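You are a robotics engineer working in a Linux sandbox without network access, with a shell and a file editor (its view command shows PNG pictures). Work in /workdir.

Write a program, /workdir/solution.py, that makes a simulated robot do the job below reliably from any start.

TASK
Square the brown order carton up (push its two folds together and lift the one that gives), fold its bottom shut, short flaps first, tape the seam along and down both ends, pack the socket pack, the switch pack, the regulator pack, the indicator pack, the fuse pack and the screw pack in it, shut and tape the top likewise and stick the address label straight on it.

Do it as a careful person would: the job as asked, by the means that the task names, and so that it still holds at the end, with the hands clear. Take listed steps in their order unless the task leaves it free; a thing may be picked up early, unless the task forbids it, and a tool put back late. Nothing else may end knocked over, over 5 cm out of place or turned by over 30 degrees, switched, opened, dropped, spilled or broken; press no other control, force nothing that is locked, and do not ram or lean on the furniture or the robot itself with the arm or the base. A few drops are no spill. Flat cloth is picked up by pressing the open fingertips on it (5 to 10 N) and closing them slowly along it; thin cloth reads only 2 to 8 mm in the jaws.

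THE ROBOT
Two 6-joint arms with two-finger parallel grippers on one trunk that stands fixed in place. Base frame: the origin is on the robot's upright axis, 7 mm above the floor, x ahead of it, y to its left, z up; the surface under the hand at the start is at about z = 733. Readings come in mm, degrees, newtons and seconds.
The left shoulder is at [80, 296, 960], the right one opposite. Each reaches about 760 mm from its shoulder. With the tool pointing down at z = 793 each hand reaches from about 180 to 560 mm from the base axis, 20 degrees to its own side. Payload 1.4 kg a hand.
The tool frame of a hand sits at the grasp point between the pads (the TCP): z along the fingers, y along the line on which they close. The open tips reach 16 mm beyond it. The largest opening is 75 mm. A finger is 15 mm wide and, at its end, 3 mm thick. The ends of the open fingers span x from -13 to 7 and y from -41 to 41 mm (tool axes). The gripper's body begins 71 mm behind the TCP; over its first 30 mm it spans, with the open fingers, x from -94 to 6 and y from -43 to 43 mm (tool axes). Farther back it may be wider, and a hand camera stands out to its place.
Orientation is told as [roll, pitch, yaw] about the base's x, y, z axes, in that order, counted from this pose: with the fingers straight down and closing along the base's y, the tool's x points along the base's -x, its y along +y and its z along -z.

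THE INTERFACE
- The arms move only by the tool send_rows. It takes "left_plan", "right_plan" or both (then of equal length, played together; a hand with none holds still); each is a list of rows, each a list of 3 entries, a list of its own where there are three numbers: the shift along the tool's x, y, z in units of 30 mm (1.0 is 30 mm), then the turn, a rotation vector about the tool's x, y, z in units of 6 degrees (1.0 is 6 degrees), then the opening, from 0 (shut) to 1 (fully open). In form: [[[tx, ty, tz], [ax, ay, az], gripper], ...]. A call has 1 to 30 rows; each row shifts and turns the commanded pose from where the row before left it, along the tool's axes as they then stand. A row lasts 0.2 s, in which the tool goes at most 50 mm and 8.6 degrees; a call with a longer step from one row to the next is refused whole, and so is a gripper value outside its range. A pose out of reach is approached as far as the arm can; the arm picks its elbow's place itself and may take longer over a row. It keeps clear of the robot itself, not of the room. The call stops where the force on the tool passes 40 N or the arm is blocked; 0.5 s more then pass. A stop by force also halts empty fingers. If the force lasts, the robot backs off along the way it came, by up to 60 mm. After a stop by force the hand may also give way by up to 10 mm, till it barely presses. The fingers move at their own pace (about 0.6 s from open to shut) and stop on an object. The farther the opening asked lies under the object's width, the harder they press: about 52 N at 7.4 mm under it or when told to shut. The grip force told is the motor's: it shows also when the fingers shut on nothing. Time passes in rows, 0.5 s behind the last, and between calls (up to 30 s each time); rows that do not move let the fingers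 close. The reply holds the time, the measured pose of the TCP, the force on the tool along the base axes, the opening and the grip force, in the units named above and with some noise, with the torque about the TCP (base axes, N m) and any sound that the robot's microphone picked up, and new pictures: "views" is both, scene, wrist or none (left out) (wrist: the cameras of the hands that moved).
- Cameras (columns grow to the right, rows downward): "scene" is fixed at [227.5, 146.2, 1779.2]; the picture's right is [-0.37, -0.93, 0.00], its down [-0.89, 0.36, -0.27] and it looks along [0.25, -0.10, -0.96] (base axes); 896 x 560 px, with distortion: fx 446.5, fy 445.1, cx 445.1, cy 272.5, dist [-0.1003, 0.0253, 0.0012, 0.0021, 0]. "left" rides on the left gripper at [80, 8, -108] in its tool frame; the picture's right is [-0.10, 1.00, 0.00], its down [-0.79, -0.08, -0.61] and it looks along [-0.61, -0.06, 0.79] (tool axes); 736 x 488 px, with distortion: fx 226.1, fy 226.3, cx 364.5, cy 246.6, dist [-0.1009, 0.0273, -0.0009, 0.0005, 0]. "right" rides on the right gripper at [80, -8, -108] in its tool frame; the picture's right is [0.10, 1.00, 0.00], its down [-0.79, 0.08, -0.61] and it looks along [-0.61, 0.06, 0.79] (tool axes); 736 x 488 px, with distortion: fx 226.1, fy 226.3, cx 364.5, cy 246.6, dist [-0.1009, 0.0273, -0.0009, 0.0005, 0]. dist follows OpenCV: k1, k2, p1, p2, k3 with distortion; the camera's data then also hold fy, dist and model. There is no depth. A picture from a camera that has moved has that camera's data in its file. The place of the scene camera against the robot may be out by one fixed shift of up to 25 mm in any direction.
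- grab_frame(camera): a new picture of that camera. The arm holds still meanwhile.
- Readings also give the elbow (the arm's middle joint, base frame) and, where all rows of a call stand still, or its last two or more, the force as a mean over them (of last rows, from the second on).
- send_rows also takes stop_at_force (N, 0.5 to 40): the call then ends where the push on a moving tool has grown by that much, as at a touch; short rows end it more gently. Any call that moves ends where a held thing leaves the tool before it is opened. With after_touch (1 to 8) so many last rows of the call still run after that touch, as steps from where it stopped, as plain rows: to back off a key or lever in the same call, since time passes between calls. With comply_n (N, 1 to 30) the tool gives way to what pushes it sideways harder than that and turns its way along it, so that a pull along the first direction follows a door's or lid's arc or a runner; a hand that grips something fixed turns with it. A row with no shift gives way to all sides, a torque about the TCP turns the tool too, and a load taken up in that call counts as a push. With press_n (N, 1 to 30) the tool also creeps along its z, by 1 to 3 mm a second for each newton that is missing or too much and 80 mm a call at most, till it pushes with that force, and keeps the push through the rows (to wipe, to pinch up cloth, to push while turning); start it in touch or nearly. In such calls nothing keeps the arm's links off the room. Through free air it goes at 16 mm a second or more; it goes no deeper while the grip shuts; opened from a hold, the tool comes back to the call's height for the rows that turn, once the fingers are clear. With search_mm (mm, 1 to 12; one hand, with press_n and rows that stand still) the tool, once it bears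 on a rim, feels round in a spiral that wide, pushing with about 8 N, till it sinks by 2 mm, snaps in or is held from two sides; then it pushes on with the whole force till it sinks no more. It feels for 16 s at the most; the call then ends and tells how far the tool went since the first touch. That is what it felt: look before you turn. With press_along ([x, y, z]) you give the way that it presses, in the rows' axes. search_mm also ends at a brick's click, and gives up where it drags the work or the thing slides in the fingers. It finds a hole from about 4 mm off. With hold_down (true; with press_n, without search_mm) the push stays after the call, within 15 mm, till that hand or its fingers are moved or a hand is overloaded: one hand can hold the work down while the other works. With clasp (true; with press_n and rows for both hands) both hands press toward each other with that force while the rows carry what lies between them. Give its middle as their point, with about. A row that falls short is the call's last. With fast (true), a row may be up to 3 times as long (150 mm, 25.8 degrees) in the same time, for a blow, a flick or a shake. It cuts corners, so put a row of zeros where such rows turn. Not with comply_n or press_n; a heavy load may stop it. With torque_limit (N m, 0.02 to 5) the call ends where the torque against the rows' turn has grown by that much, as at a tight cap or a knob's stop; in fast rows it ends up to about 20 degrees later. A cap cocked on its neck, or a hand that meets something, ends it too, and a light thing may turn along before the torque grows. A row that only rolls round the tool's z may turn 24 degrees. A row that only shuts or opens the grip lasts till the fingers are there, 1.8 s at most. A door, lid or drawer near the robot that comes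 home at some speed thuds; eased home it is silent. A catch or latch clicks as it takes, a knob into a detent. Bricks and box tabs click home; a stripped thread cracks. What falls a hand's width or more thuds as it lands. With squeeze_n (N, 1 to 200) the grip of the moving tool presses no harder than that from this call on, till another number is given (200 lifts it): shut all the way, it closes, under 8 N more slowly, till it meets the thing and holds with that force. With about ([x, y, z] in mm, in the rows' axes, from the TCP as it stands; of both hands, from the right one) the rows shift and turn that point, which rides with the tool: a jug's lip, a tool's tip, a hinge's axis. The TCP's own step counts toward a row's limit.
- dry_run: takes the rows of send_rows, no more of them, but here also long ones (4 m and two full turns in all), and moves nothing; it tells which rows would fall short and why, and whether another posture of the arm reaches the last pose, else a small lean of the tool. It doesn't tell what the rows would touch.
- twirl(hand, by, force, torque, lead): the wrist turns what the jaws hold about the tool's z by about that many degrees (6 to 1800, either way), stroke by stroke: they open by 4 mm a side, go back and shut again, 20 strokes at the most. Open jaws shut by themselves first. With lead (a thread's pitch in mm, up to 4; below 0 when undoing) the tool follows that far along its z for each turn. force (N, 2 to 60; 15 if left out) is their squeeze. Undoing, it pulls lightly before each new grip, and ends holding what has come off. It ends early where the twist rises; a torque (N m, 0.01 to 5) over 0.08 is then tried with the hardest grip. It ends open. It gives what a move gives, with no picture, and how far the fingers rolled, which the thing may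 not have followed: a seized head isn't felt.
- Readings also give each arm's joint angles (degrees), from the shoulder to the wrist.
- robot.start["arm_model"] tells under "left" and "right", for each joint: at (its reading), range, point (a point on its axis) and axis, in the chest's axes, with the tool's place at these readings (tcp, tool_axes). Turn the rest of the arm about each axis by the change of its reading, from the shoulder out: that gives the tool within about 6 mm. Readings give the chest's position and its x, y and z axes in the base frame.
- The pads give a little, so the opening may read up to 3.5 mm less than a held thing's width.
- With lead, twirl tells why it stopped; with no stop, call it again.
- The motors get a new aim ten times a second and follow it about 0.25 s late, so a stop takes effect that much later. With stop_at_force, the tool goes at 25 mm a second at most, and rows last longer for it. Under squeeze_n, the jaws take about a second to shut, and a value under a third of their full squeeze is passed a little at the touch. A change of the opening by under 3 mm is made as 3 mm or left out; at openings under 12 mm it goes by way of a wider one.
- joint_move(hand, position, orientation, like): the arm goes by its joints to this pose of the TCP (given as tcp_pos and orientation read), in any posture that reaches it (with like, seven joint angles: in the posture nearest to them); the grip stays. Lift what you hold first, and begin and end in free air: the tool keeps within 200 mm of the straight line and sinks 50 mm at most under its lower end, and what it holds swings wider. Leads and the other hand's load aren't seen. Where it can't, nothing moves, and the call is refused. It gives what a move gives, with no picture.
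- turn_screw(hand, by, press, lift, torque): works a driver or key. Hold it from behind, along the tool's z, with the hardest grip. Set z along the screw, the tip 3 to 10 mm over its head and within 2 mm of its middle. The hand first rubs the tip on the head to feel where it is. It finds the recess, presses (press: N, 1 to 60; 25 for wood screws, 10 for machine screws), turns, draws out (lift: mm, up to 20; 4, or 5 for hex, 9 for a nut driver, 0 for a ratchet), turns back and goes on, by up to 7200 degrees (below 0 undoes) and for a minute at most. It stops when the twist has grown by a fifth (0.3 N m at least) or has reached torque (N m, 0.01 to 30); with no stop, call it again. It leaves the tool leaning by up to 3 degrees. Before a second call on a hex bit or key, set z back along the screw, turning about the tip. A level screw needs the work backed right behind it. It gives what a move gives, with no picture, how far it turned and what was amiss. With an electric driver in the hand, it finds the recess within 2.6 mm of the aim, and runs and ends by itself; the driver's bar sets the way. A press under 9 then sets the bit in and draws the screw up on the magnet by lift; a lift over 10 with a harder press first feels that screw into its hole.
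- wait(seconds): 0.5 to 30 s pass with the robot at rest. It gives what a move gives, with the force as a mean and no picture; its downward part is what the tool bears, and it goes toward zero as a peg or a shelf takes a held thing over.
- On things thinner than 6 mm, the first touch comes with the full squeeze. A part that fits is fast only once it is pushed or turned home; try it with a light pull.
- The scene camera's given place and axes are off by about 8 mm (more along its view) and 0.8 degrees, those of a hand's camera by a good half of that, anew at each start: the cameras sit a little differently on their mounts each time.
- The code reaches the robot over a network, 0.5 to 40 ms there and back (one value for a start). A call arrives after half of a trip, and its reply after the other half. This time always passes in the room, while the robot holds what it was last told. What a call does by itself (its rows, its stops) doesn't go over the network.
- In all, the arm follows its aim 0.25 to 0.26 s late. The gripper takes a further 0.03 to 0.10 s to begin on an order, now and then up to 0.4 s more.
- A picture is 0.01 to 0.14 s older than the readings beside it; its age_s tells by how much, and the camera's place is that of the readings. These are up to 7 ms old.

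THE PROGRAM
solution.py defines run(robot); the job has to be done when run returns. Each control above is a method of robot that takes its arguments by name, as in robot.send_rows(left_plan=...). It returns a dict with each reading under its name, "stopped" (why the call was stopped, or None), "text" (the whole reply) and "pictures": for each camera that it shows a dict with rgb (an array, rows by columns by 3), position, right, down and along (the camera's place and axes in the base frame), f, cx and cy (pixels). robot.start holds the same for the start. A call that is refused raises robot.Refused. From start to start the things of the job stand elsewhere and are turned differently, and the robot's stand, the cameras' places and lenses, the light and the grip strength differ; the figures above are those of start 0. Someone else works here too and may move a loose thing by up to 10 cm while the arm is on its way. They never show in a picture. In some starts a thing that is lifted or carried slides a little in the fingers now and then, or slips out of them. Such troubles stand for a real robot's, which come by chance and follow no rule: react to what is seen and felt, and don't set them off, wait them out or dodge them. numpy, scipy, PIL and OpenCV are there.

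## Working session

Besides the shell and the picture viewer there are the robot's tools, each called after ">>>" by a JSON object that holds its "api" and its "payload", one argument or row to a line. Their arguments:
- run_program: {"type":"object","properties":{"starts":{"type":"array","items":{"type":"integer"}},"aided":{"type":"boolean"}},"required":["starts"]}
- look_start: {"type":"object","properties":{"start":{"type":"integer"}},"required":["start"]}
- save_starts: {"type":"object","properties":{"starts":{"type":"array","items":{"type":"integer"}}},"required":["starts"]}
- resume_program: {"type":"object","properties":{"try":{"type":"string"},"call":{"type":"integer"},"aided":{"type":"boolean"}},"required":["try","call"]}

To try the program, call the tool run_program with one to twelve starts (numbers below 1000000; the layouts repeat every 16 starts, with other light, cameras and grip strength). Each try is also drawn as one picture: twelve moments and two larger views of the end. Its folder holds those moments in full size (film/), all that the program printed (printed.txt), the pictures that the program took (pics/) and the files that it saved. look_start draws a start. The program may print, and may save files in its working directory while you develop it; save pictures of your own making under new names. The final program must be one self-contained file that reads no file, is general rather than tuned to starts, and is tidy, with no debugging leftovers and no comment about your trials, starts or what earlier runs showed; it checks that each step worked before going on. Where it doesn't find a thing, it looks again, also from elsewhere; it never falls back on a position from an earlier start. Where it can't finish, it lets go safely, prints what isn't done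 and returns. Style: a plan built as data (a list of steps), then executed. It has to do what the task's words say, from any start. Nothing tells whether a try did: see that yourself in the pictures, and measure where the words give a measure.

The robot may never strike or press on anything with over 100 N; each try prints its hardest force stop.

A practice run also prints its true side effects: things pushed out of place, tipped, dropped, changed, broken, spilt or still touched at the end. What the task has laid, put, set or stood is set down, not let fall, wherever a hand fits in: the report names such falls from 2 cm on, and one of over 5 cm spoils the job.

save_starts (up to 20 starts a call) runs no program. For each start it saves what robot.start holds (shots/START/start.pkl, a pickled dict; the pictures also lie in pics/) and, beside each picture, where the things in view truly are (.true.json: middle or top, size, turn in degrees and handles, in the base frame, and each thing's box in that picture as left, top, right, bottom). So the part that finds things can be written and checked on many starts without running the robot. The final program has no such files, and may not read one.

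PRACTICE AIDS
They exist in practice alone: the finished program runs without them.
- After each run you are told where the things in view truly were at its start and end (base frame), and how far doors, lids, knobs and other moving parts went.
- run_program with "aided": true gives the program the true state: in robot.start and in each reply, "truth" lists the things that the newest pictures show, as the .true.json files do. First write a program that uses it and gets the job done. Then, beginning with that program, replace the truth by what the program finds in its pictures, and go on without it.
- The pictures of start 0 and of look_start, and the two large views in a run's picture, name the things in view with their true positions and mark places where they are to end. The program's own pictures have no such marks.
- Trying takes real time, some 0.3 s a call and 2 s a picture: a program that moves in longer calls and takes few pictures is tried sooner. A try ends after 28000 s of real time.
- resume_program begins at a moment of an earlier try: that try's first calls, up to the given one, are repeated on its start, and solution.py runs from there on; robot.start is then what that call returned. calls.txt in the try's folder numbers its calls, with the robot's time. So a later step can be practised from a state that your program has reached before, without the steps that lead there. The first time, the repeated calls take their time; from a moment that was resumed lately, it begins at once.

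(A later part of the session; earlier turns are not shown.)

```bash
cd /workdir; cat src/d_world.py; sed -n 1,110p src/c_see.py
```

```text
# ---------------------------------------------------------------- the things of the job

PACKS = {"socket pack": ("green", (50, 62, 44)), "switch pack": ("navy", (50, 62, 44)),
         "regulator pack": ("orange", (50, 60, 42)), "indicator pack": ("red", (48, 60, 28)),
         "fuse pack": ("yellow", (48, 60, 32)), "screw pack": ("white", (40, 55, 30))}
# The carton, outside: half its length and width, its board, and a flap's length.
LONG, WIDE, BOARD, FLAP = 113.5, 78.5, 3.5, 75.0
# How high the short flaps' creases lie over the table.
UPTURNED_RIM, UPRIGHT_RIM = 178.0, 106.0
# The length of the table; a wall stands at its right end.
TABLE = 1400


def pack_shape(colour, size):
    x, y, z = size
    return [(colour, block(-x / 2, x / 2, -y / 2, y / 2, z - .1 if colour == "white" else 0, z))]


def pack_builds(name):
    """A pack's shapes: lying on its broad face, and standing on either narrow one."""
    colour, (x, y, z) = PACKS[name]
    return [partial(pack_shape, colour, size) for size in ((x, y, z), (z, y, x), (z, x, y))]


def size_of(pack):
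    return pack.build.args[1]


def lying_carton(opening):
    """The carton on its front wall, top flaps towards x; its end walls stand at the opening angle."""
    c, s = cs(opening)
    inner = [vec(110, BOARD), vec(-110, BOARD), vec(-110 - 150 * c, BOARD + 150 * s), vec(110 - 150 * c, BOARD + 150 * s)]
    walls = []
    for a, b, half in zip(inner, inner[1:] + inner[:1], (128.5, 125, 128.5, 125)):
        out = BOARD * unit(vec(a[1] - b[1], b[0] - a[0]))
        walls.append(("brown", prism([a, b, b + out, a + out], -half, half)[..., [2, 0, 1]]))
    return walls


def standing_carton(rim, opening, *folds):
    """The carton with four flaps up, folded by these angles: the left, right, far and near one."""
    parts = [block(-WIDE, WIDE, -LONG, LONG, 0, BOARD)] if rim == UPRIGHT_RIM else []
    for side, fold in zip((90, -90, 0, 180), folds):
        out, half, height = (LONG, WIDE, rim) if side % 180 else (WIDE, LONG, rim + BOARD)
        flap = block(-BOARD / 2, BOARD / 2, BOARD - half, half - BOARD, 0, FLAP) @ rot(EY, -fold).T
        parts += [solid @ rot(EZ, side).T for solid in (block(out - BOARD, out, -half, half, 0, height),
                                                        flap + (out - BOARD / 2, 0, height))]
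    return [("brown", solid - solid[..., :1] * cs(opening)[0] * EY) for solid in parts]


def tipped_carton():
    """The carton on its back wall, its shut bottom towards x."""
    return [("brown", block(-100, 85, -LONG, LONG, 0, 2 * WIDE))]


# The carton's shape, and what shapes it at first, after each quarter turn away from the robot.
STANCES = [(lying_carton, (90,)), (partial(standing_carton, UPTURNED_RIM), (90, 0, 0, 0, 0)),
           (tipped_carton, ()), (partial(standing_carton, UPRIGHT_RIM), (90, 0, 0, 0, 0))]
LYING, UPTURNED, TIPPED, UPRIGHT = range(4)
GUN_BULK = [(-45, 0, 30, 16), (-10, 0, 30, 16), (103, 0, 30, 28), (153, 0, 30, 28), (103, 50, 30, 28),
            (153, 50, 30, 28), (195, -15, 27, 25), (233, -33, 15, 14), (233, -33, 45, 14)]


def gun_shape():
    """The tape gun on its side, from the middle of its handle: head, roll, hub and handle."""
    return [(None, prism([(50, -30), (247, -45), (247, -19), (150, 50)], 0, 54)),
            ("amber", prism(disc(128.5, 25, 53), 5.5, 54.5)), ("scarlet", prism(disc(128.5, 25, 33), 54, 55)),
            ("scarlet", block(-59.5, 67, -10, 10, 15, 44.5))]


def feeder_shape():
    """The feeder, from the middle of its label, whose free end lies towards -x."""
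    return [(None, block(-33, 85, -60, 60, 0, 75)), ("white", block(-57, 57, -38, 38, 75.4, 75.5))]


def board_shape():
    """The board with the instructions, from the middle of its foot."""
    return [("white", block(0, 2, -211, 211, 6, 307) @ rot(EY, 30).T)]


class World:
    """Where the things are, as far as the hands' cameras have shown."""

    def __init__(self, arms):
        self.arms, self.level, self.grey, self.limits = arms, 741.0, {}, colours()
        self.carton, self.stance = Thing("carton", self, lying_carton, (0, 0, 0, 2)), LYING
        self.gun = Thing("tape gun", self, gun_shape, weight=(4.5, vec(115, 15, 26)), bulk=GUN_BULK)
        self.feeder = Thing("label feeder", self, feeder_shape)
        self.board = Thing("board", self, board_shape)
        self.packs = [Thing(name, self, pack_builds(name)[0], weight=(.8, z / 2 * EZ),
                            bulk=[(i * (x / 2 - 11), j * (y / 2 - 11), 14, 14) for i in (-1, 1) for j in (-1, 1)])
                      for name, (_, (x, y, z)) in PACKS.items()]
        self.things = [self.carton, self.gun, self.feeder, *self.packs]
        self.corner, self.loose = NOTHING, ()

    def pose(self, x):
        return vec(x[0], x[1], self.level), rot(EZ, x[2])

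    def tabletop(self, *bounds):
        """A block in the axes of the table, counted from its near left corner."""
        origin, axes = self.pose(self.corner)
        return origin + block(*bounds) @ axes.T

    def brinks(self):
        return [self.tabletop(-500, 0, -1800, 200), self.tabletop(-500, 900, -20, 400)]

    def solids(self, *without):
        standing = [thing for thing in (*self.things, self.board) if thing not in without and thing.holder is None]
        return [self.tabletop(-600, 900, -TABLE - 300, -TABLE, 0, 900),
                *(solid for thing in standing for _, solid in thing.parts())]

    def learn_colours(self, views):
        spots = GRID[65:165:2, 80:330:2] + self.level * EZ
        for hand, arm in self.arms.items():
            own = [view for view in views if view.arm is arm]
            tint = np.median([view.tint() for view in own], 0)
            shades = np.vstack([lookup(view.rgb, pixels)[lookup(view.free, pixels) > .9]
                                for view in own for pixels in [view.project(spots)]]) / tint
            self.grey[hand] = tint * np.median(shades.max(1)[shades.min(1) > .75 * shades.max(1)])
        self.balance(views)
        green, brown = (np.median(hue_image(np.vstack([view.rgb[view.mask[colour] > 0][::9] / view.grey
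                                                       for view in views])[None])[0], 0) for colour in ("green", "brown"))
        self.limits = colours(float(np.clip(green[0] - 119, -9, 9)), float(brown[1]))
        self.balance(views)

    def balance(self, views):
        for view in views:
            view.balance(self.grey[view.arm.hand], self.limits)
        return views

    def adjust(self, residuals, x, spread, noise, rounds):
        """Fits both arms' trims together with some further unknowns."""
        left, right = self.arms.values()

        def whole(y):
            left.trim, right.trim = y[:21].copy(), y[21:42].copy()
            return residuals(y[42:])

        y, _ = solve(whole, np.concatenate([left.trim, right.trim, x]), np.concatenate([TRIM_SPREAD, TRIM_SPREAD, spread]),
                     noise, rounds, np.concatenate([TRIM, TRIM, x]))
        return y[42:]

    def trim_roughly(self, views):
        marks = [landmark(views, colour) for colour in ("green", "yellow", "red", "orange")]

        def residuals(x):
            poses = {view: view.pose() for view in views}
            return 226 * np.concatenate([unit((point - poses[view][0]) @ poses[view][1]) - ray
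                                         for point, (_, sights) in zip(x.reshape(-1, 3), marks) for view, ray in sights])

        x = np.concatenate([point for point, _ in marks])
        for noise in (15, 4):
            x = self.adjust(residuals, x, np.tile((60, 60, 8), len(marks)), noise, 3)

    def trim_finely(self, views, things, radii):
        for radius in radii:
            matches = [(view, k, match) for view in views for k, thing in enumerate(things)
                       for match, _ in [edges(view, thing, self.things, radius)] if len(match[0])]

            def residuals(x):
                self.level, halos = x[-1], x[3::4]
                for thing, values in zip(things, x[:-1].reshape(-1, 4)):
                    thing.x[:3] = values[:3]
                poses, corners = {view: view.pose() for view in views}, [thing.corners() for thing in things]
                return np.concatenate([misses(poses[view], corners[k], match) - halos[k]
                                       for view, k, match in matches])

            x = vec(*np.ravel([(*thing.x[:3], 0) for thing in things]), self.level)
            self.adjust(residuals, x, vec(*(20, 20, 10, .2) * len(things), 20), max(.8, radius / 5), 2)

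    def spot(self, thing, views, known, exact=True):
        """Searches the whole table for a thing, away from those known; gives how well it fits."""
        allowed = np.ones(GRID.shape[:2], np.uint8)
        for other in known:
            for _, solid in other.parts() if other is not thing else ():
                paint(allowed, solid, 0)
        paint(allowed, np.vstack([self.board.corners(), self.board.corners() + 400 * EX]), 0)
        layers = {colour: self.level + solid[..., 2].max() for colour, solid in thing.build(*thing.x[3:]) if colour}
        yaws = range(-180, 180, 6) if thing is self.gun else range(-90, 90, 6)
        places, fits = search(thing, views, layers, yaws, cv2.erode(allowed, np.ones((7, 7)))), []
        thing.x[:3] = places[0]
        if not exact:
            return None
        for place in places:
            for turn in (0, 90) if thing in self.packs else (0,):
                thing.x[:3] = place + turn * EZ
                fits.append((refine(thing, views, known), list(thing.x)))
        fit, thing.x[:] = max(fits)
        return fit

    def seek(self, thing, views):
        """The same, on each of the faces that the thing may lie on."""
        fits, builds = [], pack_builds(thing.name) if thing in self.packs and len(views) > 2 else [thing.build]
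        for k, build in enumerate(builds):
            thing.build = build
            fits.append((self.spot(thing, views, self.things) - .04 * bool(k), k, list(thing.x)))
        fit, k, thing.x[:] = max(fits)
        thing.build = builds[k]
        return fit

    def find_board(self, views):
        """Fits the board, beginning where its brown drawings show."""
        def fit(x, y):
            self.board.x = vec(x - 55, y, 0)
            return refine(self.board, views, [], (24, 24, 20, 16, 12, 6, 3), vec(90, 90, 10)), self.board.x

        chart = cv2.blur(overhead(views, "brown", self.level + 90), (95, 45)) * (GRID[..., 0] > 620)
        places = [GRID.reshape(-1, 3)[chart.argmax(), :2], *itertools.product((770, 670, 870), range(-300, 401, 100))]
        self.board.x = first_good(itertools.starmap(fit, places), .6)[1]

    def find_corner(self, views):
        """The table's near edge and its ends: the lines along which the picture changes most."""
        chart = np.log(overhead(views, "white", self.level) + .2)
        middles = np.array([thing.corners().mean(0) for thing in self.things])

        def contrast(point, inward, span):
            if ((middles - point) @ inward).min() < 15:
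                return -np.inf
            line = point + np.arange(*span, 12)[:, None] * cross(EZ, inward)
            inner, outer = lookup(chart, np.array([np.maximum(line, (140, -999, 0)) + side * inward - GRID[0, 0]
                                                   for side in (4, -4)])[..., 1::-1] / CELL) * 255
            return np.clip(inner - outer, -.1, .15).sum()

        _, near, yaw = max((contrast(near * EX, heading(yaw), (-450, 650)), near, yaw)
                           for near in range(150, 460, 3) for yaw in np.arange(-22, 22, .5))
        along = heading(yaw + 90)
        ends = [near * EX + ((middles - near * EX) @ along).min() * along - spare * along for spare in range(190, 320, 3)]
        right = max(ends, key=lambda end: contrast(end, along, (-650, -20))
                    + sum(abs(contrast(end + TABLE * along, -along, (x, x + 200))) for x in (20, 220, 420)))
        self.corner = right + TABLE * along + yaw * EZ

    def turn_carton_right(self, views):
        """Of the flat carton's two like turns, takes the one that has its flaps' slits in the right place."""
        origin, axes = self.carton.pose()
        other = vec(*(origin - 150 * axes[:, 1])[:2], wrap(self.carton.x[2] + 180), 2)

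        def slits(x):
            origin, axes = self.carton.pose(x)
            points = origin + np.array([[(t, u, 11) for u in range(-56, -23)] for t in (-110, -90, -70, 70, 90, 110)]) @ axes.T
            lines = [line for view in views for pixels in [view.project(points)]
                     for line in lookup(view.rgb, pixels)[..., 0][lookup(view.free, pixels).min(1) > .5]]
            return np.mean([line.min() / (np.median(line) + 1e-6) for line in lines])

        self.carton.x = min(self.carton.x, other, key=slits)

    def survey(self, views):
        self.learn_colours(views)
        self.trim_roughly(views)
        self.find_board(views)
        for i, thing in enumerate(self.things):
            self.spot(thing, views, self.things[:i], False)
        self.turn_carton_right(views)
        self.trim_finely(views, self.things, (14, 8, 5))
        self.turn_carton_right(views)
        self.find_board(views)
        fits = {thing: self.seek(thing, views) for thing in self.things[1:]}
        self.trim_finely(views, [self.carton, *(thing for thing in fits if fits[thing] > .25)], (4, 3))
        self.find_corner(views)

    def find_carton(self, views, anywhere):
        """Fits the carton's place, turn and squareness, and the folds of its loose flaps."""
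        carton = self.carton
        stiff = self.stance == UPRIGHT or self.stance == UPTURNED and carton.x[4] > 60
        steps = vec(25, 25, 12, 20 if self.stance == LYING else .9 if stiff else 4,
                    *(30 if i in self.loose else .01 for i in range(4, 8)))[:len(carton.x)]
        if anywhere:
            cover(carton, views, "brown", steps)
        fit = refine(carton, views, self.things, spread=vec(15, 15, 10, *steps[3:] / 5))
        if stiff:
            carton.x[3] = np.clip(carton.x[3], 87, 93)
        return fit

    def stand(self, stance, place):
        self.stance, (self.carton.build, shape) = stance, STANCES[stance]
        self.carton.x = vec(*place[:3], *shape)

    def find(self, thing, views, anywhere=True):
        """Looks for a thing where it was and then everywhere; tells whether it was found."""
        before = thing.x.copy(), thing.build
        if thing is self.carton:
            fit = self.find_carton(views, anywhere)
        else:
            fit = refine(thing, views, self.things, (12, 6, 3))
            if anywhere and (fit < .6 or thing in self.packs and len(views) > 2):
                near = thing.x.copy(), thing.build
                anew = self.seek(thing, views) - .1 * (norm((thing.x - near[0])[:2]) > 30)
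                if anew < fit:
                    thing.x, thing.build = near
                fit = max(fit, anew)
        note(self, thing, before[0], fit)  #DEV
        found = fit >= .3 and (anywhere or abs(thing.x - before[0])[:3].max() < 12)
        if not found:
            thing.x, thing.build = before
        return found


# ---------------------------------------------------------------- seeing

def colours(shift=0.0, card=.4):
    """Lowest and highest hue, saturation and brightness (the table's is 1), for the packs' shift of hue
    and the carton's saturation."""
    return {"brown": ((20, .55 * card, .22), (46, card + .25, 9)),
            "green": ((90, .28, .15), (150, 1, 9)),
            "yellow": ((39 + shift / 2, 1.1 * card, .18), (64, 1, 9)),
            "orange": ((11 + shift, 1.22 * card, .16), (32 + shift, 1, 9)),
            "red": ((-24, .38, .15), (11 + shift, 1, 9)),
            "navy": ((185, .11, .1), (245, .7, 1)),
            "pale": ((-40, 0, .15), (320, .55 * card, 9)),
            "scarlet": ((-22, .3, .15), (15, 1, 9)),
            "amber": ((17, card + .1, .15), (42, 1, 9))}


def lookup(image, pixels):
    pixels = pixels.astype(np.float32)
    return cv2.remap(image, pixels[..., 0], pixels[..., 1], cv2.INTER_LINEAR) / np.float32(255)


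def patch(across, along, z=0):
    """Points a millimetre apart that fill a level rectangle of these half sides; a row for each step along."""
    return np.stack(np.meshgrid(np.arange(-across, across + 1), np.arange(-along, along + 1), z), -1)[:, :, 0]


def hue_image(rgb):
    hsv = cv2.cvtColor(rgb.astype(np.float32), cv2.COLOR_RGB2HSV)
    hsv[..., 0] = (hsv[..., 0] + 40) % 360 - 40
    return hsv


def own_hand(width):
    """Solids, in the tool's axes, that cover the gripper as its own camera sees it."""
    parts = [block(-98, 10, -56, 56, -110, -62), block(-80, -6, -40, 40, -260, -110)]
    for side in (1, -1):
        inner = width / 2 - 2
        parts.append(np.array([block(-90, 10, inner, inner + 46, -70, 0)[0],
                               block(-9, 10, inner, inner + 9, 0, 19)[1]]) * (1, side, 1))
    return parts


class View:
    """A hand camera's picture, free of distortion, whose place follows the arm's trim."""

    def __init__(self, picture, arm, other):
        self.arm, self.q = arm, arm.q
        p, R = arm.told
        self.seat = (R.T @ (picture["position"] - p),
                     R.T @ np.array([picture[axis] for axis in ("right", "down", "along")]).T)
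        self.focus, self.middle = vec(picture["f"], picture.get("fy", picture["f"])), vec(picture["cx"], picture["cy"])
        lens = np.vstack([np.column_stack([np.diag(self.focus), self.middle]), EZ])
        raw = cv2.undistort(picture["rgb"], lens, vec(*picture.get("dist", np.zeros(5))))
        self.rgb = cv2.GaussianBlur(raw, (0, 0), .6)
        self.free = self.unblocked(raw.any(-1), other)

    def pose(self):
        p, R = self.arm.place(self.q)
        return p + R @ (self.seat[0] + self.arm.trim[15:18]), R @ from_rotvec(self.arm.trim[18:]) @ self.seat[1]

    def rays(self, pixels):
        """Unit rays in the camera's axes."""
        rays = np.concatenate([(pixels - self.middle) / self.focus, np.ones((*pixels.shape[:-1], 1))], -1)
        return rays / np.linalg.norm(rays, axis=-1, keepdims=True)

    def project(self, points):
        eye, axes = self.pose()
        local = (points - eye) @ axes
        return local[..., :2] / np.maximum(local[..., 2:], .1) * self.focus + self.middle

    def unblocked(self, filled, other):
        """The part of the picture that neither hand nor arm hides."""
        height, width = filled.shape
        rays = self.rays(np.stack(np.meshgrid(np.arange(1.5, width, 4), np.arange(1.5, height, 4)), -1))
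        hidden = np.zeros(rays.shape[:2], bool)
        for solid in own_hand(self.arm.width):
            hidden |= pierced(faces(solid), self.seat[0] + self.arm.trim[15:18], rays @ self.seat[1].T)
        eye, axes = self.pose()
        own, others = (arm.balls(arm.posture(arm.q))[:ARM_BALLS] for arm in (self.arm, other))
        for *centre, radius in (*others, *own[WRIST_BALL:]):
            local = (centre - eye) @ axes
            hidden |= rays @ local > math.sqrt(max(0, local @ local - (radius + 10) ** 2))
        shown = cv2.resize((~hidden).astype(np.uint8), (width, height)) & filled
        return 255 * cv2.erode(shown, np.ones((5, 5)))

    def tint(self):
        """The colour cast, from the many grey pixels."""
        pixels = self.rgb[::4, ::4].reshape(-1, 3)
        logs = np.log(pixels[(pixels.max(1) < 245) & (pixels.min(1) > 25)])
        return np.exp(np.median(logs - logs.mean(1, keepdims=True), 0))

    def balance(self, grey, limits):
        self.grey = grey
        hsv = hue_image(self.rgb / 255 / grey)
        self.mask = {colour: cv2.inRange(hsv, *span) & self.free for colour, span in limits.items()}
        self.mask["white"] = (np.clip(160 * (hsv[..., 2] * (1 - hsv[..., 1]) - .3), 0, 255)).astype(np.uint8) & self.free


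class Thing:
    """Something made of coloured prisms. On the table, x is its place, its turn and whatever else shapes it;
    in a hand, x is how far it has slid and turned between the jaws."""

    def __init__(self, name, world, build, x=NOTHING, weight=(0, NOTHING), bulk=()):
        self.name, self.world, self.build, self.x = name, world, build, np.array(x, float)
        self.weight, self.bulk = weight, np.array(bulk, float)
        self.holder = self.grasp = self.source = None

    def seat(self, x=None):
```

```bash
cd /workdir; ls; ls -d tries/* 2>/dev/null | tail -3; cat my/sum.sh; cat my/fz.sh; cat my/fs.py | head -40; sed -n 1,200p my/mock.py
```

```text
my
pics
runs
shots
solution.py
src
start0
#!/bin/bash
# short summary of the last batch
P=${P:-$(ls /workdir/runs | tail -1 | cut -d_ -f1)}
for D in /workdir/runs/${P}_start${S:-*}; do echo "--- $(basename $D)"; awk '$2=="=="&&$3!="end"{s=$3;next} /   |  (slot|stage|park|gauge|draw|!route)/&&!/tape [0-9]|label at/{next} {print s": "$0}' $D/out.txt | cut -c1-${W:-130} | head -${N:-14}; grep -A30 Traceback $D/printed.txt | tail -4; done
#!/bin/bash
# fz.sh from to : fuzzed mocks; results in /tmp/fz/
mkdir -p /tmp/fz; cd /workdir/my; export OMP_NUM_THREADS=1 N=200
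cat ../src/*.py dev.py > /tmp/fz/prog.py; export PROG=/tmp/fz/prog.py
for s in $(seq $1 $2); do
FUZZ=$s timeout 900 python3 mock.py 0 1 2 3 4 5 6 7 > /tmp/fz/${s}a.txt 2>&1 & FUZZ=$s timeout 900 python3 mock.py 8 9 10 11 12 13 14 15 > /tmp/fz/${s}b.txt 2>&1; wait; done
import glob,re,sys
lo,hi=map(int,sys.argv[1:3]); n=0
for s in range(lo,hi+1):
  for f in sorted(glob.glob(f'/tmp/fz/{s}[ab].txt')):
    for b in open(f).read().split('--- layout ')[1:]:
        L=b.split('\n'); n+=1; bad=[]
        for l in L[1:]:
            if re.match(r'15 +!near r[4-9]-c|18 +!near l20-c',l): continue
            v=[int(x) for x in re.findall(r' (-\d+)',l.split('[')[0].split('(')[0])]
            if ': ' in l and '*' not in l or 'FAILED' in l or 'Error' in l or '!' in l and 'limit' not in l and 'lay down' not in l and v and min(v)<-7: bad.append(re.sub(r' +',' ',re.sub(r' [a-z ]*: ',' ',l))[:70])
        if bad: print(f'{s}/{L[0]}',' | '.join(dict.fromkeys(bad))[:260],'<<',*[l.split()[0]+l.split('*')[1] for l in L if '*' in l][:3*('FAILED' in b)])
print(n,'trials')
"""Flow mock: beliefs are true, arms follow their goals."""
import sys,os,pickle,resource,time
src=open(os.environ.get('PROG','/workdir/solution.py')).read()
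for L in [int(a) for a in sys.argv[1:]]:
    os.makedirs(f'/tmp/mock{L}',exist_ok=True); os.chdir(f'/tmp/mock{L}')
    exec(compile(src,os.environ.get('PROG','/workdir/solution.py'),'exec')); STATES=[]; TRIES=1; VERBOSE=os.environ.get('V')
    def to_rpy(R): M=R@DOWN; return [bearing((M[2,2],M[2,1])),-math.degrees(math.asin(np.clip(M[2,0],-1,1))),bearing(M[:,0])]
    class Mock:
        class Refused(Exception): pass
        def __init__(s): s.start=pickle.load(open(f'/workdir/shots/{L}/start.pkl','rb')); s.r=dict(s.start,stopped=None,text='',pictures={}); s.r.pop('truth',0); s.start=dict(s.r)
        def send_rows(s,**k):
            for h,a in SPY.job.arm.items():
                for t,r,g in k.get(h+'_plan',[]):
                    assert np.linalg.norm(t)*30<=50 and np.linalg.norm(r)*6<=8.6; s.r[h+'_grip_width']=g*75
                if h+'_plan' in k:
                    q=a.q_goal+(ik(h,*a.sent)-a.q_goal)*FLEX/(1+FLEX); p,R=fk(h,q)
                    if h=='right' and norm(a.goal.force)>14: p=p+10*unit(a.goal.force)
                    s.r[h+'_tcp_pos'],s.r[h+'_orientation']=p.tolist(),to_rpy(R); n=len(k[h+'_plan'])
            return s.wait(.2*n+.5)
        def wait(s,seconds): s.r['time']+=seconds; SPY.job.heard='rip,'*18+'snap'; return dict(s.r)
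        def joint_move(s,**k): return s.wait(1)
    def _survey(W,views):
        W.level,X,tr,W.board.x,W.corner=pickle.load(open(f'/tmp/cal{L}.pkl','rb'))
        for t,x in zip(W.things,X): t.x=x
        for a,x in zip(W.arms.values(),tr): a.trim=x
    World.survey=_survey; World.find=lambda *a,**k:True; World.balance=lambda s,v:v; holds=lambda *a:True; refine=lambda *a,**k:1; note=lambda *a:0; cover=lambda *a,**k:0; lies_inside=lambda *a:True; _offs=itertools.cycle((20,-20,0)); off_middle=lambda j,p,v:next(_offs) if SLOTS[p.name][2]>40 else 0; label_pose=lambda *a:NOTHING
    Job.shoot=lambda s,*h:(s.pictures(h),list(h))[1]
    if os.path.exists('/workdir/my/mockx.py'): exec(open('/workdir/my/mockx.py').read())
    def _play(job,paths,old=Rig.play,**k):
        if SPY.step:
            W=job.world; S={'body':Scene([BODY]),'wall':Scene(W.solids()[:1]),'table':Scene([W.tabletop(0,900,-1700,0,-60,0)]),**{t.name:Scene([s for _,s in t.parts()]) for t in W.things+[W.board] if not t.holder and not(t is W.carton and make_plan()[SPY.step][1] in(fold_flaps,square_up,bring_carton,roll_over))}}; worst={}
            for i in range(max(map(len,paths.values()))):
                B={h:a.balls(paths[h][min(i,len(paths[h])-1)] if h in paths else a.goal) for h,a in job.arm.items()}
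                v={'hands':apart(*B.values())-10}
                for h in paths:
                    w=paths[h][min(i,len(paths[h])-1)]; q=job.arm[h].joints(w); v[h[0]+'-guard']=job.arm[h].leeway(q+job.arm[h].strain(q,w),w.grip)
                    for n,sc in S.items():
                        if sc.room(B[h][4:ARM_BALLS])<2: j=min(range(4,ARM_BALLS),key=lambda j:sc.room(B[h][j:j+1])); v[f'{h[0]}{j}-{n}']=sc.room(B[h][j:j+1])
                for n,x in v.items(): worst[n]=min(worst.get(n,99),x)
            bad={n:round(x) for n,x in worst.items() if x<2 and n not in('r6-tape gun','r7-tape gun','l4-carton')}
            seen=job.__dict__.setdefault('bad',{}); bad={n:x for n,x in bad.items() if x<seen.get((SPY.step,n),9)-2}; seen.update({(SPY.step,n):x for n,x in bad.items()})
            if bad: print('  !near',*['%s %d'%k for k in sorted(bad.items(),key=lambda k:k[1])[:3]])
        return old(job,paths,**k)
    Rig.play=_play
    try: run(Mock())
    finally:
        step=''; builtins.print('--- layout',L); shown=0
        for l in open('out.txt'):
            l=l.rstrip().split(' ',1)[1]
            if l.startswith('=='): step=l.split()[1]
            if (os.environ.get('V') or not l.startswith(('== ','   ','  stage')) or step=='end') and shown<int(os.environ.get('N',30)): builtins.print(step,l[:170]); shown+=1
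```

```bash
cd /workdir; cat my/mockx.py; cat my/dev.py | head -120; grep -n "tape \|== 25\|== 26" runs/096_start128/out.txt | head -20; head -3 runs/096_start128/trace.txt
```

```text
if os.environ.get('FUZZ'):
    import random
    rnd=random.Random(int(os.environ['FUZZ'])*100+L); TRIES=4
    _pool=rnd.choice(pickle.load(open('/workdir/my/trims.pkl','rb')))
    def _survey2(W,views,old=_survey):
        old(W,views); W.level+=rnd.uniform(-4,4)
        for a,t in zip(W.arms.values(),_pool[1]): a.trim=t
        for t in W.things: t.x=t.x+vec(*[rnd.gauss(0,2) for _ in range(3)],0)[:len(t.x)]
    World.survey=_survey2
    EV=dict(move=rnd.choice(list(PACKS)),slip=[rnd.randrange(18),rnd.randrange(18)],n=0)
    def _free(W,t,x):
        C=t.corners(x); return gaps([*W.solids(t)])(C).min()>3 and gaps(W.brinks())(C.mean(0))>30
    def _approach(job,thing,old=Job.approach,**g):
        if thing.name==EV['move']:
            EV['move']=None
            for _ in range(50):
                x=thing.x+rnd.uniform(50,100)*heading(rnd.uniform(0,360))
                if _free(job.world,thing,x): job.travel(**g); thing.x=x; raise Trouble('*moved %s %s'%(thing.name[:4],x))
        return old(job,thing,**g)
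    Job.approach=_approach
    def _take(job,hand,thing,*a,old=take):
        old(job,hand,thing,*a); EV['n']+=1
        if EV['n']-1 in EV['slip']:
            part_with(thing); x0=thing.source
            if hand=='left' and rnd.random()<.5: thing.build=rnd.choice(pack_builds(thing.name))
            thing.x=x0
            for _ in range(50):
                x=x0+vec(rnd.gauss(0,25),rnd.gauss(0,25),rnd.gauss(0,25 if hand=='left' else 12))
                if _free(job.world,thing,x): thing.x=x; break
            raise Trouble('*slip %s %s %s'%(thing.name[:4],thing.x,size_of(thing) if hand=='left' and stands(thing) else ''))
    take=_take

# ======== dev wrapper
import builtins, pickle, base64, io, time, resource, types
np.set_printoptions(precision=0,suppress=True,linewidth=200,formatter={'float':lambda v:'%.0f'%v})
VERBOSE=False
_out=open('out.txt','w'); _tr=open('trace.txt','w')
def print(*a): builtins.print(SPY.n,*a,file=_out,flush=True); builtins.print(SPY.n,*a,file=_tr,flush=True)
def trace(tag,*a): builtins.print(SPY.n,'    ',tag,*['%.1f'%v for v in a],angles(),file=_tr,flush=True)
def peek(job,*hands): job.shoot(*hands)
def snap(job): job.call('send_rows',left_plan=[[[0,0,0],[0,0,0],job.left.grip/75]],views='scene'); SPY.log.append(dict(n=SPY.n,truth=now()))
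class Spy:
    def __init__(s,robot): s.robot=robot; s.n=0; s.start=s.last=robot.start; s.Refused=robot.Refused; s.T={t['name']:t for t in robot.start.get('truth') or []}; s.log=[]; s.job=None; s.pic=0
    def __getattr__(s,name):
        def call(**kw):
            r=getattr(s.robot,name)(**kw); s.n+=1; s.last=r
            extra=[l[:150] for l in r['text'].split('\n') if l and not l.startswith(('time','left_','right_','chest','truth','pictures','stops so far')) and 'joints allow' not in l and len(l)<400 and '.png' not in l]
            if extra and all(l.startswith('heard: rip') for l in extra): trace(str(extra))
            elif extra and not r.get('pictures'): print('  >>',extra)
            for t in r.get('truth') or []: s.T[t['name']]=t
            return r
        return call
def now(): return {t['name']:t for t in SPY.last.get('truth') or []}
def angles():
    return ' '.join(''.join(w[0] for w in n.split()[3:5])+'%d'%round(t['now']) for n,t in sorted(now().items(),key=lambda k:k[0][::-1]) if 'now' in t and abs(t['now'])>1.5 and 'back wall' not in n and 'right wall' not in n)
def walls():
    T=now(); g=lambda n:vec(*T.get('brown order carton '+n,{}).get('centre',(0,0,0)))
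    d=g('left top flap')-g('left wall'); return '%s %s turn %d'%(g('left wall'),g('right wall'),bearing((d[0],-d[2])))
def tpose(T,thing):
    t=T.get({'carton':'brown order carton','tape gun':'red tape gun','label feeder':'address label'}.get(thing.name,thing.name))
    if t is None: return None
    c,y=vec(*t['centre']),t['yaw']
    if thing.name=='carton': return vec(*(c+heading(y+90)*(0,76.75,28.5,-76.75)[thing.world.stance])[:2],y+90)
    if thing.name=='tape gun': return vec(*(c-rot(EZ,y)@vec(93,18.5,0))[:2],y)
    return vec(*c[:2],y+90*(thing.name=='label feeder'))
def togauge(p,g): return vec(*(rot(EZ,g[2])[:2,:2]@(p[:2]-(450,100))+(450,100)+g[:2]),p[2]+g[2])
def gauge(W,T):
    th=[t for t in W.packs+[W.carton,W.feeder] if tpose(T,t) is not None]; A=np.array([tpose(T,t) for t in th]); B=np.array([t.x[:2] for t in th])
    g=solve(lambda g:(np.array([togauge(a,g)[:2] for a in A])-B).ravel(),vec(*np.median(B-A[:,:2],0),0),vec(30,30,2),3,6)[0]
    return vec(*g,W.level-T['socket pack']['foot_top_z'][0])
def terr(thing,T):
    p=tpose(T,thing); g=getattr(thing.world,'gauge',None)
    if p is None or g is None: return ''
    if thing.holder:
        o,A=thing.pose(); t=T[{'tape gun':'red tape gun'}.get(thing.name,thing.name)]; c=vec(*togauge(vec(*t['centre']),g)[:2],t['centre'][2]+g[3])
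        return 'held err %s'%((o+A@(vec(93,18.5,29) if thing.name=='tape gun' else thing.weight[1])-c)@A)
    e=thing.x[:3]-togauge(p,g); e[2]=wrap(e[2],180); return 'err %s'%e
def note(world,thing,before,fit):
    e=terr(thing,now()); d=(thing.x-before)[:3]
    line=('   see',thing.name.split()[0],thing.x,'d',d,'%.2f'%fit,e,angles() if thing.name=='carton' else 'STANDS %s'%(size_of(thing),) if thing in world.packs and stands(thing) else '')
    big=fit<.35 and not thing.holder or abs(d).max()>12 or (e and max(abs(int(v)) for v in e[e.index('[')+1:-1].split())>5)
    print(*line) if big else builtins.print(SPY.n,*line,file=_tr,flush=True)
class _P(pickle.Pickler):
    def persistent_id(s,o):
        if isinstance(o,Spy): return 'SPY'
        if isinstance(o,(type,types.FunctionType)) and o is not partial and globals().get(o.__name__) is o: return o.__name__
class _U(pickle.Unpickler):
    def persistent_load(s,k): return globals()[k]
def dumps(o): f=io.BytesIO(); _P(f).dump(o); return f.getvalue()
def loads(b): return _U(io.BytesIO(b)).load()
def _pictures(job,hands,old=Rig.pictures):
    P=old(job,hands); heard,job.heard=job.heard,''
    SPY.log.append(dict(n=SPY.n,job=dumps(job),truth=now(),pictures={h:{k:v for k,v in p.items() if k!='rgb'} for h,p in P.items()})); job.heard=heard
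    return P
Rig.pictures=_pictures
STATES=[]; LAST=99; FIRST=None
def before(job,i): pass
def after(job): pass
def run(robot):
    global SPY
    SPY=Spy(robot); plan=make_plan(); first=0; t0=time.time(); saved=[]
    if STATES:
        st=min((pickle.loads(base64.b64decode(s)) for s in STATES),key=lambda s:abs(s['time']-robot.start['time'])+sum(abs(s['tcp'][h]-robot.start[h+'_tcp_pos']).max() for h in HANDS))
        job,first,SPY.n=loads(st['job']),st['next'] if FIRST is None else FIRST,st['n']
        print('resumed',round(st['time']-robot.start['time'],1),[st['tcp'][h]-robot.start[h+'_tcp_pos'] for h in HANDS])
        for a in job.arm.values(): a.read(robot.start)
        J=Job(SPY)
        for o,n in [(job,J),(job.world,J.world)]+[(a,b) for a in job.world.packs+job.world.things for b in J.world.things if a.name==b.name]:
            for k,v in vars(n).items(): vars(o).setdefault(k,v)
    else: job=Job(SPY)
    SPY.job=job
    try:
        for i,step in list(enumerate(plan))[first:LAST+1]:
            SPY.step=i; print('==',i,step[0],'t%d real %d'%(SPY.last['time'],time.time()-t0)); before(job,i)
            if not carry_out(job,step): print('FAILED'); return
            if i==0 and SPY.T:
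                W=job.world; W.gauge=gauge(W,SPY.T); print('  gauge',W.gauge,'corner',W.corner,'station',job.station,*[terr(t,SPY.T)[4:] for t in W.things])
            job.heard=''; saved.append(dict(job=dumps(job),next=i+1,n=SPY.n,time=SPY.last['time'],tcp={h:a.told[0] for h,a in job.arm.items()}))
        after(job)
    except SystemExit: pass
    finally:
        print('== end t%d real %d'%(SPY.last['time'],time.time()-t0)); pickle.dump(dict(states=saved,shots=SPY.log),open('log.pkl','wb'))
3:29 == 1 move the tape gun aside t48 real 349
5:31    see tape [358 -294 -17] d [1 0 0] 0.34 err [3 2 0] 
6:34    took tape gun miss [2 0 1] width 21.8 held err [2 1 -0]
8:40    see tape [583 -303 -71] d [3 -2 2] 0.29 err [5 -1 2] 
47:203 == 11 tape the bottom seam t504 real 823
48:208    took tape gun miss [-1 1 -1] width 21.8 held err [-6 3 -1]
51:270    tape 2 13 3 True
109:464 == 25 tape the top seam t1130 real 1577
110:469    took tape gun miss [0 -3 -3] width 21.4 held err [-6 3 2]
113:531    tape 1 5 1 True
115:541 tape the top seam: the tape has not stuck all the way
116:558    took tape gun miss [-1 1 -0] width 21.8 held err [-3 4 42]
117:560    see tape [-2 -3 9] d [-2 -3 9] 0.18 held err [-0 -1 25] 
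119:620    tape 0 0 0 False
121:630 tape the top seam: the tape does not hold the flaps
122:647    took tape gun miss [-1 1 -2] width 21.8 held err [-9 3 -2]
125:709    tape 3 12 3 True
127:719 == 26 set the carton for the label t1543 real 2251
130:732 == 27 put the tape gun back t1588 real 2302
131:734    see tape [581 -321 -70] d [3 -3 1] 0.32 err [5 -4 1] 
0 == 0 survey the table t0 real 0
29   gauge [0 4 0 3] corner [258 679 -3] station [425 10 0] [0 -1 0] [2 1 0] [-0 -0 -1] [0 1 -0] [-0 0 0] [0 -0 -0] [-0 1 0] [0 0 1] [-1 -1 -0]
29 == 1 move the tape gun aside t48 real 349
```

```bash
cd /workdir; awk '$1>=464 && $1<=562' runs/096_start128/trace.txt | cut -c1-110 | sed 's/ rb[0-9]* lb[0-9]*//; s/ fb[0-9]* bb[0-9]*//' ; echo; awk '$1>=645 && $1<=712' runs/096_start128/trace.txt | cut -c1-60 | awk 'NR%2==0 || /rip/' | head -60
```

```text
464    see carton [437 -15 62 92 90 90 60 56] d [-1 -0 -0] 0.75 err [4 -2 0] lw87 bb90 lb90 bt53 lt92 rt91 ft5
464 == 25 tape the top seam t1130 real 1577
466    see tape [577 -307 -73] d [-0 -2 -0] 0.41 err [-0 2 1] 
467      reach -1.8 -3.1 0.7 lw87 bt53 lt92 ft53
469    took tape gun miss [0 -3 -3] width 21.4 held err [-6 3 2]
471    see carton [438 -15 62 92 90 90 60 56] d [1 -1 -0] 0.81 err [5 -3 0] lw87 bt53 lt92 rt91 ft53
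471    see tape [-3 1 -2] d [-3 1 -2] 0.34 held err [2 -1 1] 
473    shut [-5 2 -3] lw87 lb90 bt90 lt92 rt91 ft90
476      ['heard: rip'] lw87 lb90 bt90 lt92 rt91 ft90
476      roll -126.5 -52.0 -1.0 1.3 -3.5 lw87 lb90 bt90 lt92 rt91 ft90
477      roll -126.5 -45.0 -3.6 1.4 -6.2 lw87 lb90 bt90 lt92 rt91 ft90
478      roll -126.5 -38.0 -0.3 1.6 -8.1 lw87 lb90 bt90 lt92 rt91 ft90
479      roll -126.5 -31.0 0.1 1.5 -6.1 lw87 lb90 bt90 lt92 rt91 ft90
480      roll -126.5 -24.0 -0.4 1.8 -6.6 lw87 lb90 bt90 lt92 rt91 ft90
481      roll -126.5 -17.0 -0.1 2.2 -8.5 lw87 lb90 bt90 lt92 rt91 ft90
482      roll -126.5 -10.0 1.2 2.1 -7.0 lw87 lb90 bt90 lt92 rt91 ft90
484      ['heard: rip'] lw87 lb90 bt90 lt92 rt91 ft90
484      roll -102.0 13.0 1.6 -4.8 -5.3 lw87 lb90 bt90 lt92 rt91 ft90
485      roll -96.0 13.0 3.5 -11.4 -5.7 lw87 lb90 bt90 lt92 rt91 ft90
486      roll -90.0 13.0 1.2 -16.0 -5.0 lw87 lb90 bt90 lt92 rt91 ft90
487      roll -84.0 13.0 -3.0 -12.5 -5.4 lw87 lb90 bt90 lt92 rt91 ft90
488      roll -78.0 13.0 1.4 -13.0 -5.0 lw87 lb90 bt90 lt92 rt91 ft90
489      roll -72.0 13.0 1.1 -8.6 -6.0 lw87 lb90 bt90 lt92 rt91 ft90
490      roll -66.0 13.0 0.6 -9.7 -5.2 lw87 lb90 bt90 lt92 rt91 ft90
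491      roll -60.0 13.0 -0.1 -10.7 -5.3 lw87 lb90 bt90 lt92 rt91 ft90
492      ['heard: rip'] lw87 lb90 bt90 lt92 rt91 ft90
492      roll -54.0 13.0 -1.4 -8.5 -5.4 lw87 lb90 bt90 lt92 rt91 ft90
493      roll -48.0 13.0 -1.4 -8.7 -5.5 lw87 lb90 bt90 lt92 rt91 ft90
494      roll -42.0 13.0 -1.8 -8.0 -5.6 lw87 lb90 bt90 lt92 rt91 ft90
495      ['heard: rip'] lw87 lb90 bt90 lt92 rt91 ft90
495      roll -36.0 13.0 -1.7 -7.5 -5.2 lw87 lb90 bt90 lt92 rt91 ft90
496      roll -30.0 13.0 -1.8 -9.3 -5.5 lw87 lb90 bt90 lt92 rt91 ft90
497      roll -24.0 13.0 0.5 -9.2 -5.6 lw87 lb90 bt90 lt92 rt91 ft90
500      roll -21.0 13.0 -1.2 -8.1 -5.6 lw87 lb90 fb90 bt90 lt92 rt91 ft90
501      roll -15.0 13.0 -0.9 -8.0 -5.7 lw87 lb90 fb90 bt90 lt92 rt91 ft90
502      roll -9.0 13.0 -1.0 -6.9 -5.7 lw87 lb90 fb90 bt90 lt92 rt91 ft90
503      roll -3.0 13.0 -0.6 -8.1 -5.9 lw87 lb90 fb90 bt90 lt92 rt91 ft90
504      roll 3.0 13.0 -1.3 -6.6 -6.1 lw87 lb90 fb90 bt90 lt92 rt91 ft90
505      roll 9.0 13.0 -1.2 -7.5 -5.8 lw87 lb90 fb90 bt90 lt92 rt91 ft90
506      roll 15.0 13.0 -0.4 -7.3 -5.8 lw87 lb90 fb90 bt90 lt92 rt91 ft90
507      roll 21.0 13.0 0.6 -7.2 -5.9 lw87 lb90 fb90 bt90 lt92 rt91 ft90
508      roll 27.0 13.0 0.2 -4.7 -6.0 lw87 lb90 fb90 bt90 lt92 rt91 ft90
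509      roll 33.0 13.0 -0.5 -4.5 -6.2 lw87 lb90 fb90 bt90 lt92 rt91 ft90
510      roll 39.0 13.0 -0.5 -4.0 -6.0 lw87 lb90 fb90 bt90 lt92 rt91 ft90
511      roll 45.0 13.0 0.1 -2.5 -6.0 lw87 lb90 fb90 bt90 lt92 rt91 ft90
512      roll 51.0 13.0 -0.1 -2.3 -6.1 lw87 lb90 fb90 bt90 lt92 rt91 ft90
513      roll 57.0 13.0 0.6 -4.2 -6.1 lw87 lb90 fb90 bt90 lt92 rt91 ft90
514   >> ['heard: snap']
514      roll 63.0 13.0 -0.2 -4.4 -5.9 lw87 lb90 fb90 bt90 lt92 rt91 ft90
515      roll 69.0 13.0 0.7 -5.9 -6.0 lw87 lb90 fb90 bt90 lt92 rt91 ft90
516      roll 75.0 13.0 -0.4 -3.6 -5.8 lw87 lb90 fb90 bt90 lt92 rt91 ft90
517      roll 81.0 13.0 0.1 -4.3 -5.9 lw87 lb90 fb90 bt90 lt92 rt91 ft90
518      roll 87.0 13.0 -0.7 -3.1 -5.6 lw87 lb90 fb90 bt90 lt92 rt91 ft90
519      ['heard: rip'] lw87 lb90 fb90 bt90 lt92 rt91 ft90
519      roll 93.0 13.0 -0.9 -6.0 -5.5 lw87 lb90 fb90 bt90 lt92 rt91 ft90
520      roll 99.0 13.0 -0.2 -7.1 -5.8 lw87 lb90 fb90 bt90 lt92 rt91 ft90
521      ['heard: rip'] lw87 lb90 fb90 bt90 lt92 rt91 ft90
521      roll 105.0 13.0 -1.3 -5.3 -5.5 lw87 lb90 fb90 bt90 lt92 rt91 ft90
523      ['heard: rip'] lw87 lb90 fb90 bt90 lt92 rt91 ft90
523      roll 126.5 -18.0 -1.5 -0.5 0.9 lw87 lb90 fb90 bt90 lt92 rt91 ft90
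524      roll 126.5 -24.0 -0.5 -0.9 0.9 lw87 lb90 fb90 bt90 lt92 rt91 ft90
525      roll 126.5 -30.0 1.3 -0.6 2.7 lw87 lb90 fb90 bt90 lt92 rt91 ft90
526      roll 126.5 -36.0 1.3 -0.8 3.5 lw87 lb90 fb90 bt90 lt92 rt91 ft90
527      roll 126.5 -42.0 1.8 -0.5 2.4 lw87 lb90 fb90 bt90 lt92 rt91 ft90
528      roll 126.5 -48.0 1.8 -0.7 3.1 lw87 lb90 fb90 bt90 lt92 rt91 ft90
529      roll 126.5 -54.0 1.0 -0.4 2.3 lw87 lb90 fb90 bt90 lt92 rt91 ft90
530      ['heard: rip, snap'] lw87 lb90 fb90 bt90 lt92 rt91 ft90
531    tape 1 5 1 True
536    down [3 -9 11] held err [1 2 5]
541    see carton [436 -14 62 92 90 90 101 94] d [-0 0 -0] 0.78 err [4 -2 0] lw87 bb90 lb90 bt90 lt92 rt91 ft9
541 tape the top seam: the tape has not stuck all the way
553    see carton [436 -14 62 92 90 90 109 98] d [-0 0 0] 0.75 err [3 -1 0] 
553    see tape [574 -319 -72] d [-7 -2 1] 0.69  
553    see label [390 -500 -3] d [-1 -0 -0] 0.84 err [-1 -0 -0] 
555    see tape [573 -312 -72] d [-1 7 -0] 0.37 err [0 5 0] 
556      reach -0.4 1.1 1.1 bb90 fb90 bt90
558    took tape gun miss [-1 1 -0] width 21.8 held err [-3 4 42]
560    see carton [437 -16 62 92 90 90 111 102] d [1 -1 -0] 0.80 err [4 -3 0] lw87 bb90 bt90 lt92 ft90
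560    see tape [-2 -3 9] d [-2 -3 9] 0.18 held err [-0 -1 25] 
562    shut [-6 -1 -4] lw87 lb90 fb90 bt90 lt92 ft90

647    took tape gun miss [-1 1 -2] width 21.8 held err [-9 
649    see tape [-6 1 -3] d [-6 1 -3] 0.39 held err [1 -1 1]
654      ['heard: rip'] lw87 lb90 fb90 bt90 lt92 ft90
655      roll -126.5 -45.0 -0.2 2.5 -3.4 lw87 lb90 fb90 bt90
656      ['heard: rip'] lw87 lb90 fb90 bt90 lt92 ft90
656      roll -126.5 -38.0 -0.2 2.6 -2.6 lw87 lb90 fb90 bt90
658      roll -126.5 -24.0 0.3 2.8 -2.8 lw87 lb90 fb90 bt90 
659      ['heard: rip'] lw87 lb90 fb90 bt90 lt92 ft90
659      roll -126.5 -17.0 -0.5 3.0 -4.1 lw87 lb90 fb90 bt90
662      ['heard: rip'] lw87 lb90 fb90 bt90 lt92 ft90
663      roll -96.0 13.0 2.0 -2.5 -3.6 lw87 lb90 fb90 bt90 l
665      roll -84.0 13.0 0.2 -4.4 -3.9 lw87 lb90 fb90 bt90 l
666      ['heard: rip'] lw87 lb90 fb90 bt90 lt92 ft90
666      roll -78.0 13.0 -0.2 -5.0 -4.1 lw87 lb90 fb90 bt90 
668      roll -66.0 13.0 0.8 -4.8 -4.1 lw87 lb90 fb90 bt90 l
669      ['heard: rip'] lw87 lb90 fb90 bt90 lt92 ft90
669      roll -60.0 13.0 0.8 -5.5 -4.2 lw87 lb90 fb90 bt90 l
671      roll -48.0 13.0 -0.1 -5.5 -4.5 lw87 lb90 fb90 bt90 
673      ['heard: rip'] lw87 lb90 fb90 bt90 lt92 ft90
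674      roll -30.0 13.0 -0.4 -7.1 -4.9 lw87 lb90 fb90 bt90 
678      ['heard: rip'] lw87 lb90 fb90 bt90 lt92 ft90
679      roll -15.0 13.0 -1.1 -4.8 -4.9 lw87 lb90 fb90 bt90 
681      ['heard: rip'] lw87 lb90 fb90 bt90 lt92 ft90
682      roll 3.0 13.0 -1.4 -2.3 -5.1 lw87 lb90 fb90 bt90 lt
683      ['heard: rip'] lw87 lb90 fb90 bt90 lt92 ft90
683      roll 9.0 13.0 -0.3 -1.0 -5.1 lw87 lb90 fb90 bt90 lt
685      roll 21.0 13.0 -0.7 -1.2 -5.3 lw87 lb90 fb90 bt90 l
686      ['heard: rip'] lw87 lb90 fb90 bt90 lt92 ft90
686      roll 27.0 13.0 -0.9 -1.8 -5.2 lw87 lb90 fb90 bt90 l
688      roll 39.0 13.0 1.0 0.1 -5.8 lw87 lb90 fb90 bt90 lt9
689      ['heard: rip'] lw87 lb90 fb90 bt90 lt92 ft90
689      roll 45.0 13.0 -0.1 -0.2 -5.6 lw87 lb90 fb90 bt90 l
691      roll 57.0 13.0 1.1 -2.3 -5.4 lw87 lb90 fb90 bt90 lt
693      ['heard: rip'] lw87 lb90 fb90 bt90 lt92 ft90
694      roll 75.0 13.0 0.8 -0.9 -5.1 lw87 lb90 fb90 bt90 lt
696      ['heard: rip'] lw87 lb90 fb90 bt90 lt92 ft90
697      roll 93.0 13.0 0.5 -2.8 -5.3 lw87 lb90 fb90 bt90 lt
699      ['heard: rip'] lw87 lb90 fb90 bt90 lt92 ft90
701      ['heard: rip'] lw87 lb90 fb90 bt90 lt92 ft90
702      roll 126.5 -24.0 2.3 1.0 5.3 lw87 lb90 fb90 bt90 lt
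704      ['heard: rip'] lw87 lb90 fb90 bt90 lt92 ft90
705      roll 126.5 -42.0 -0.3 0.8 4.4 lw87 lb90 fb90 bt90 l
707      ['heard: rip'] lw87 lb90 fb90 bt90 lt92 ft90
708   >> ['heard: snap']
```

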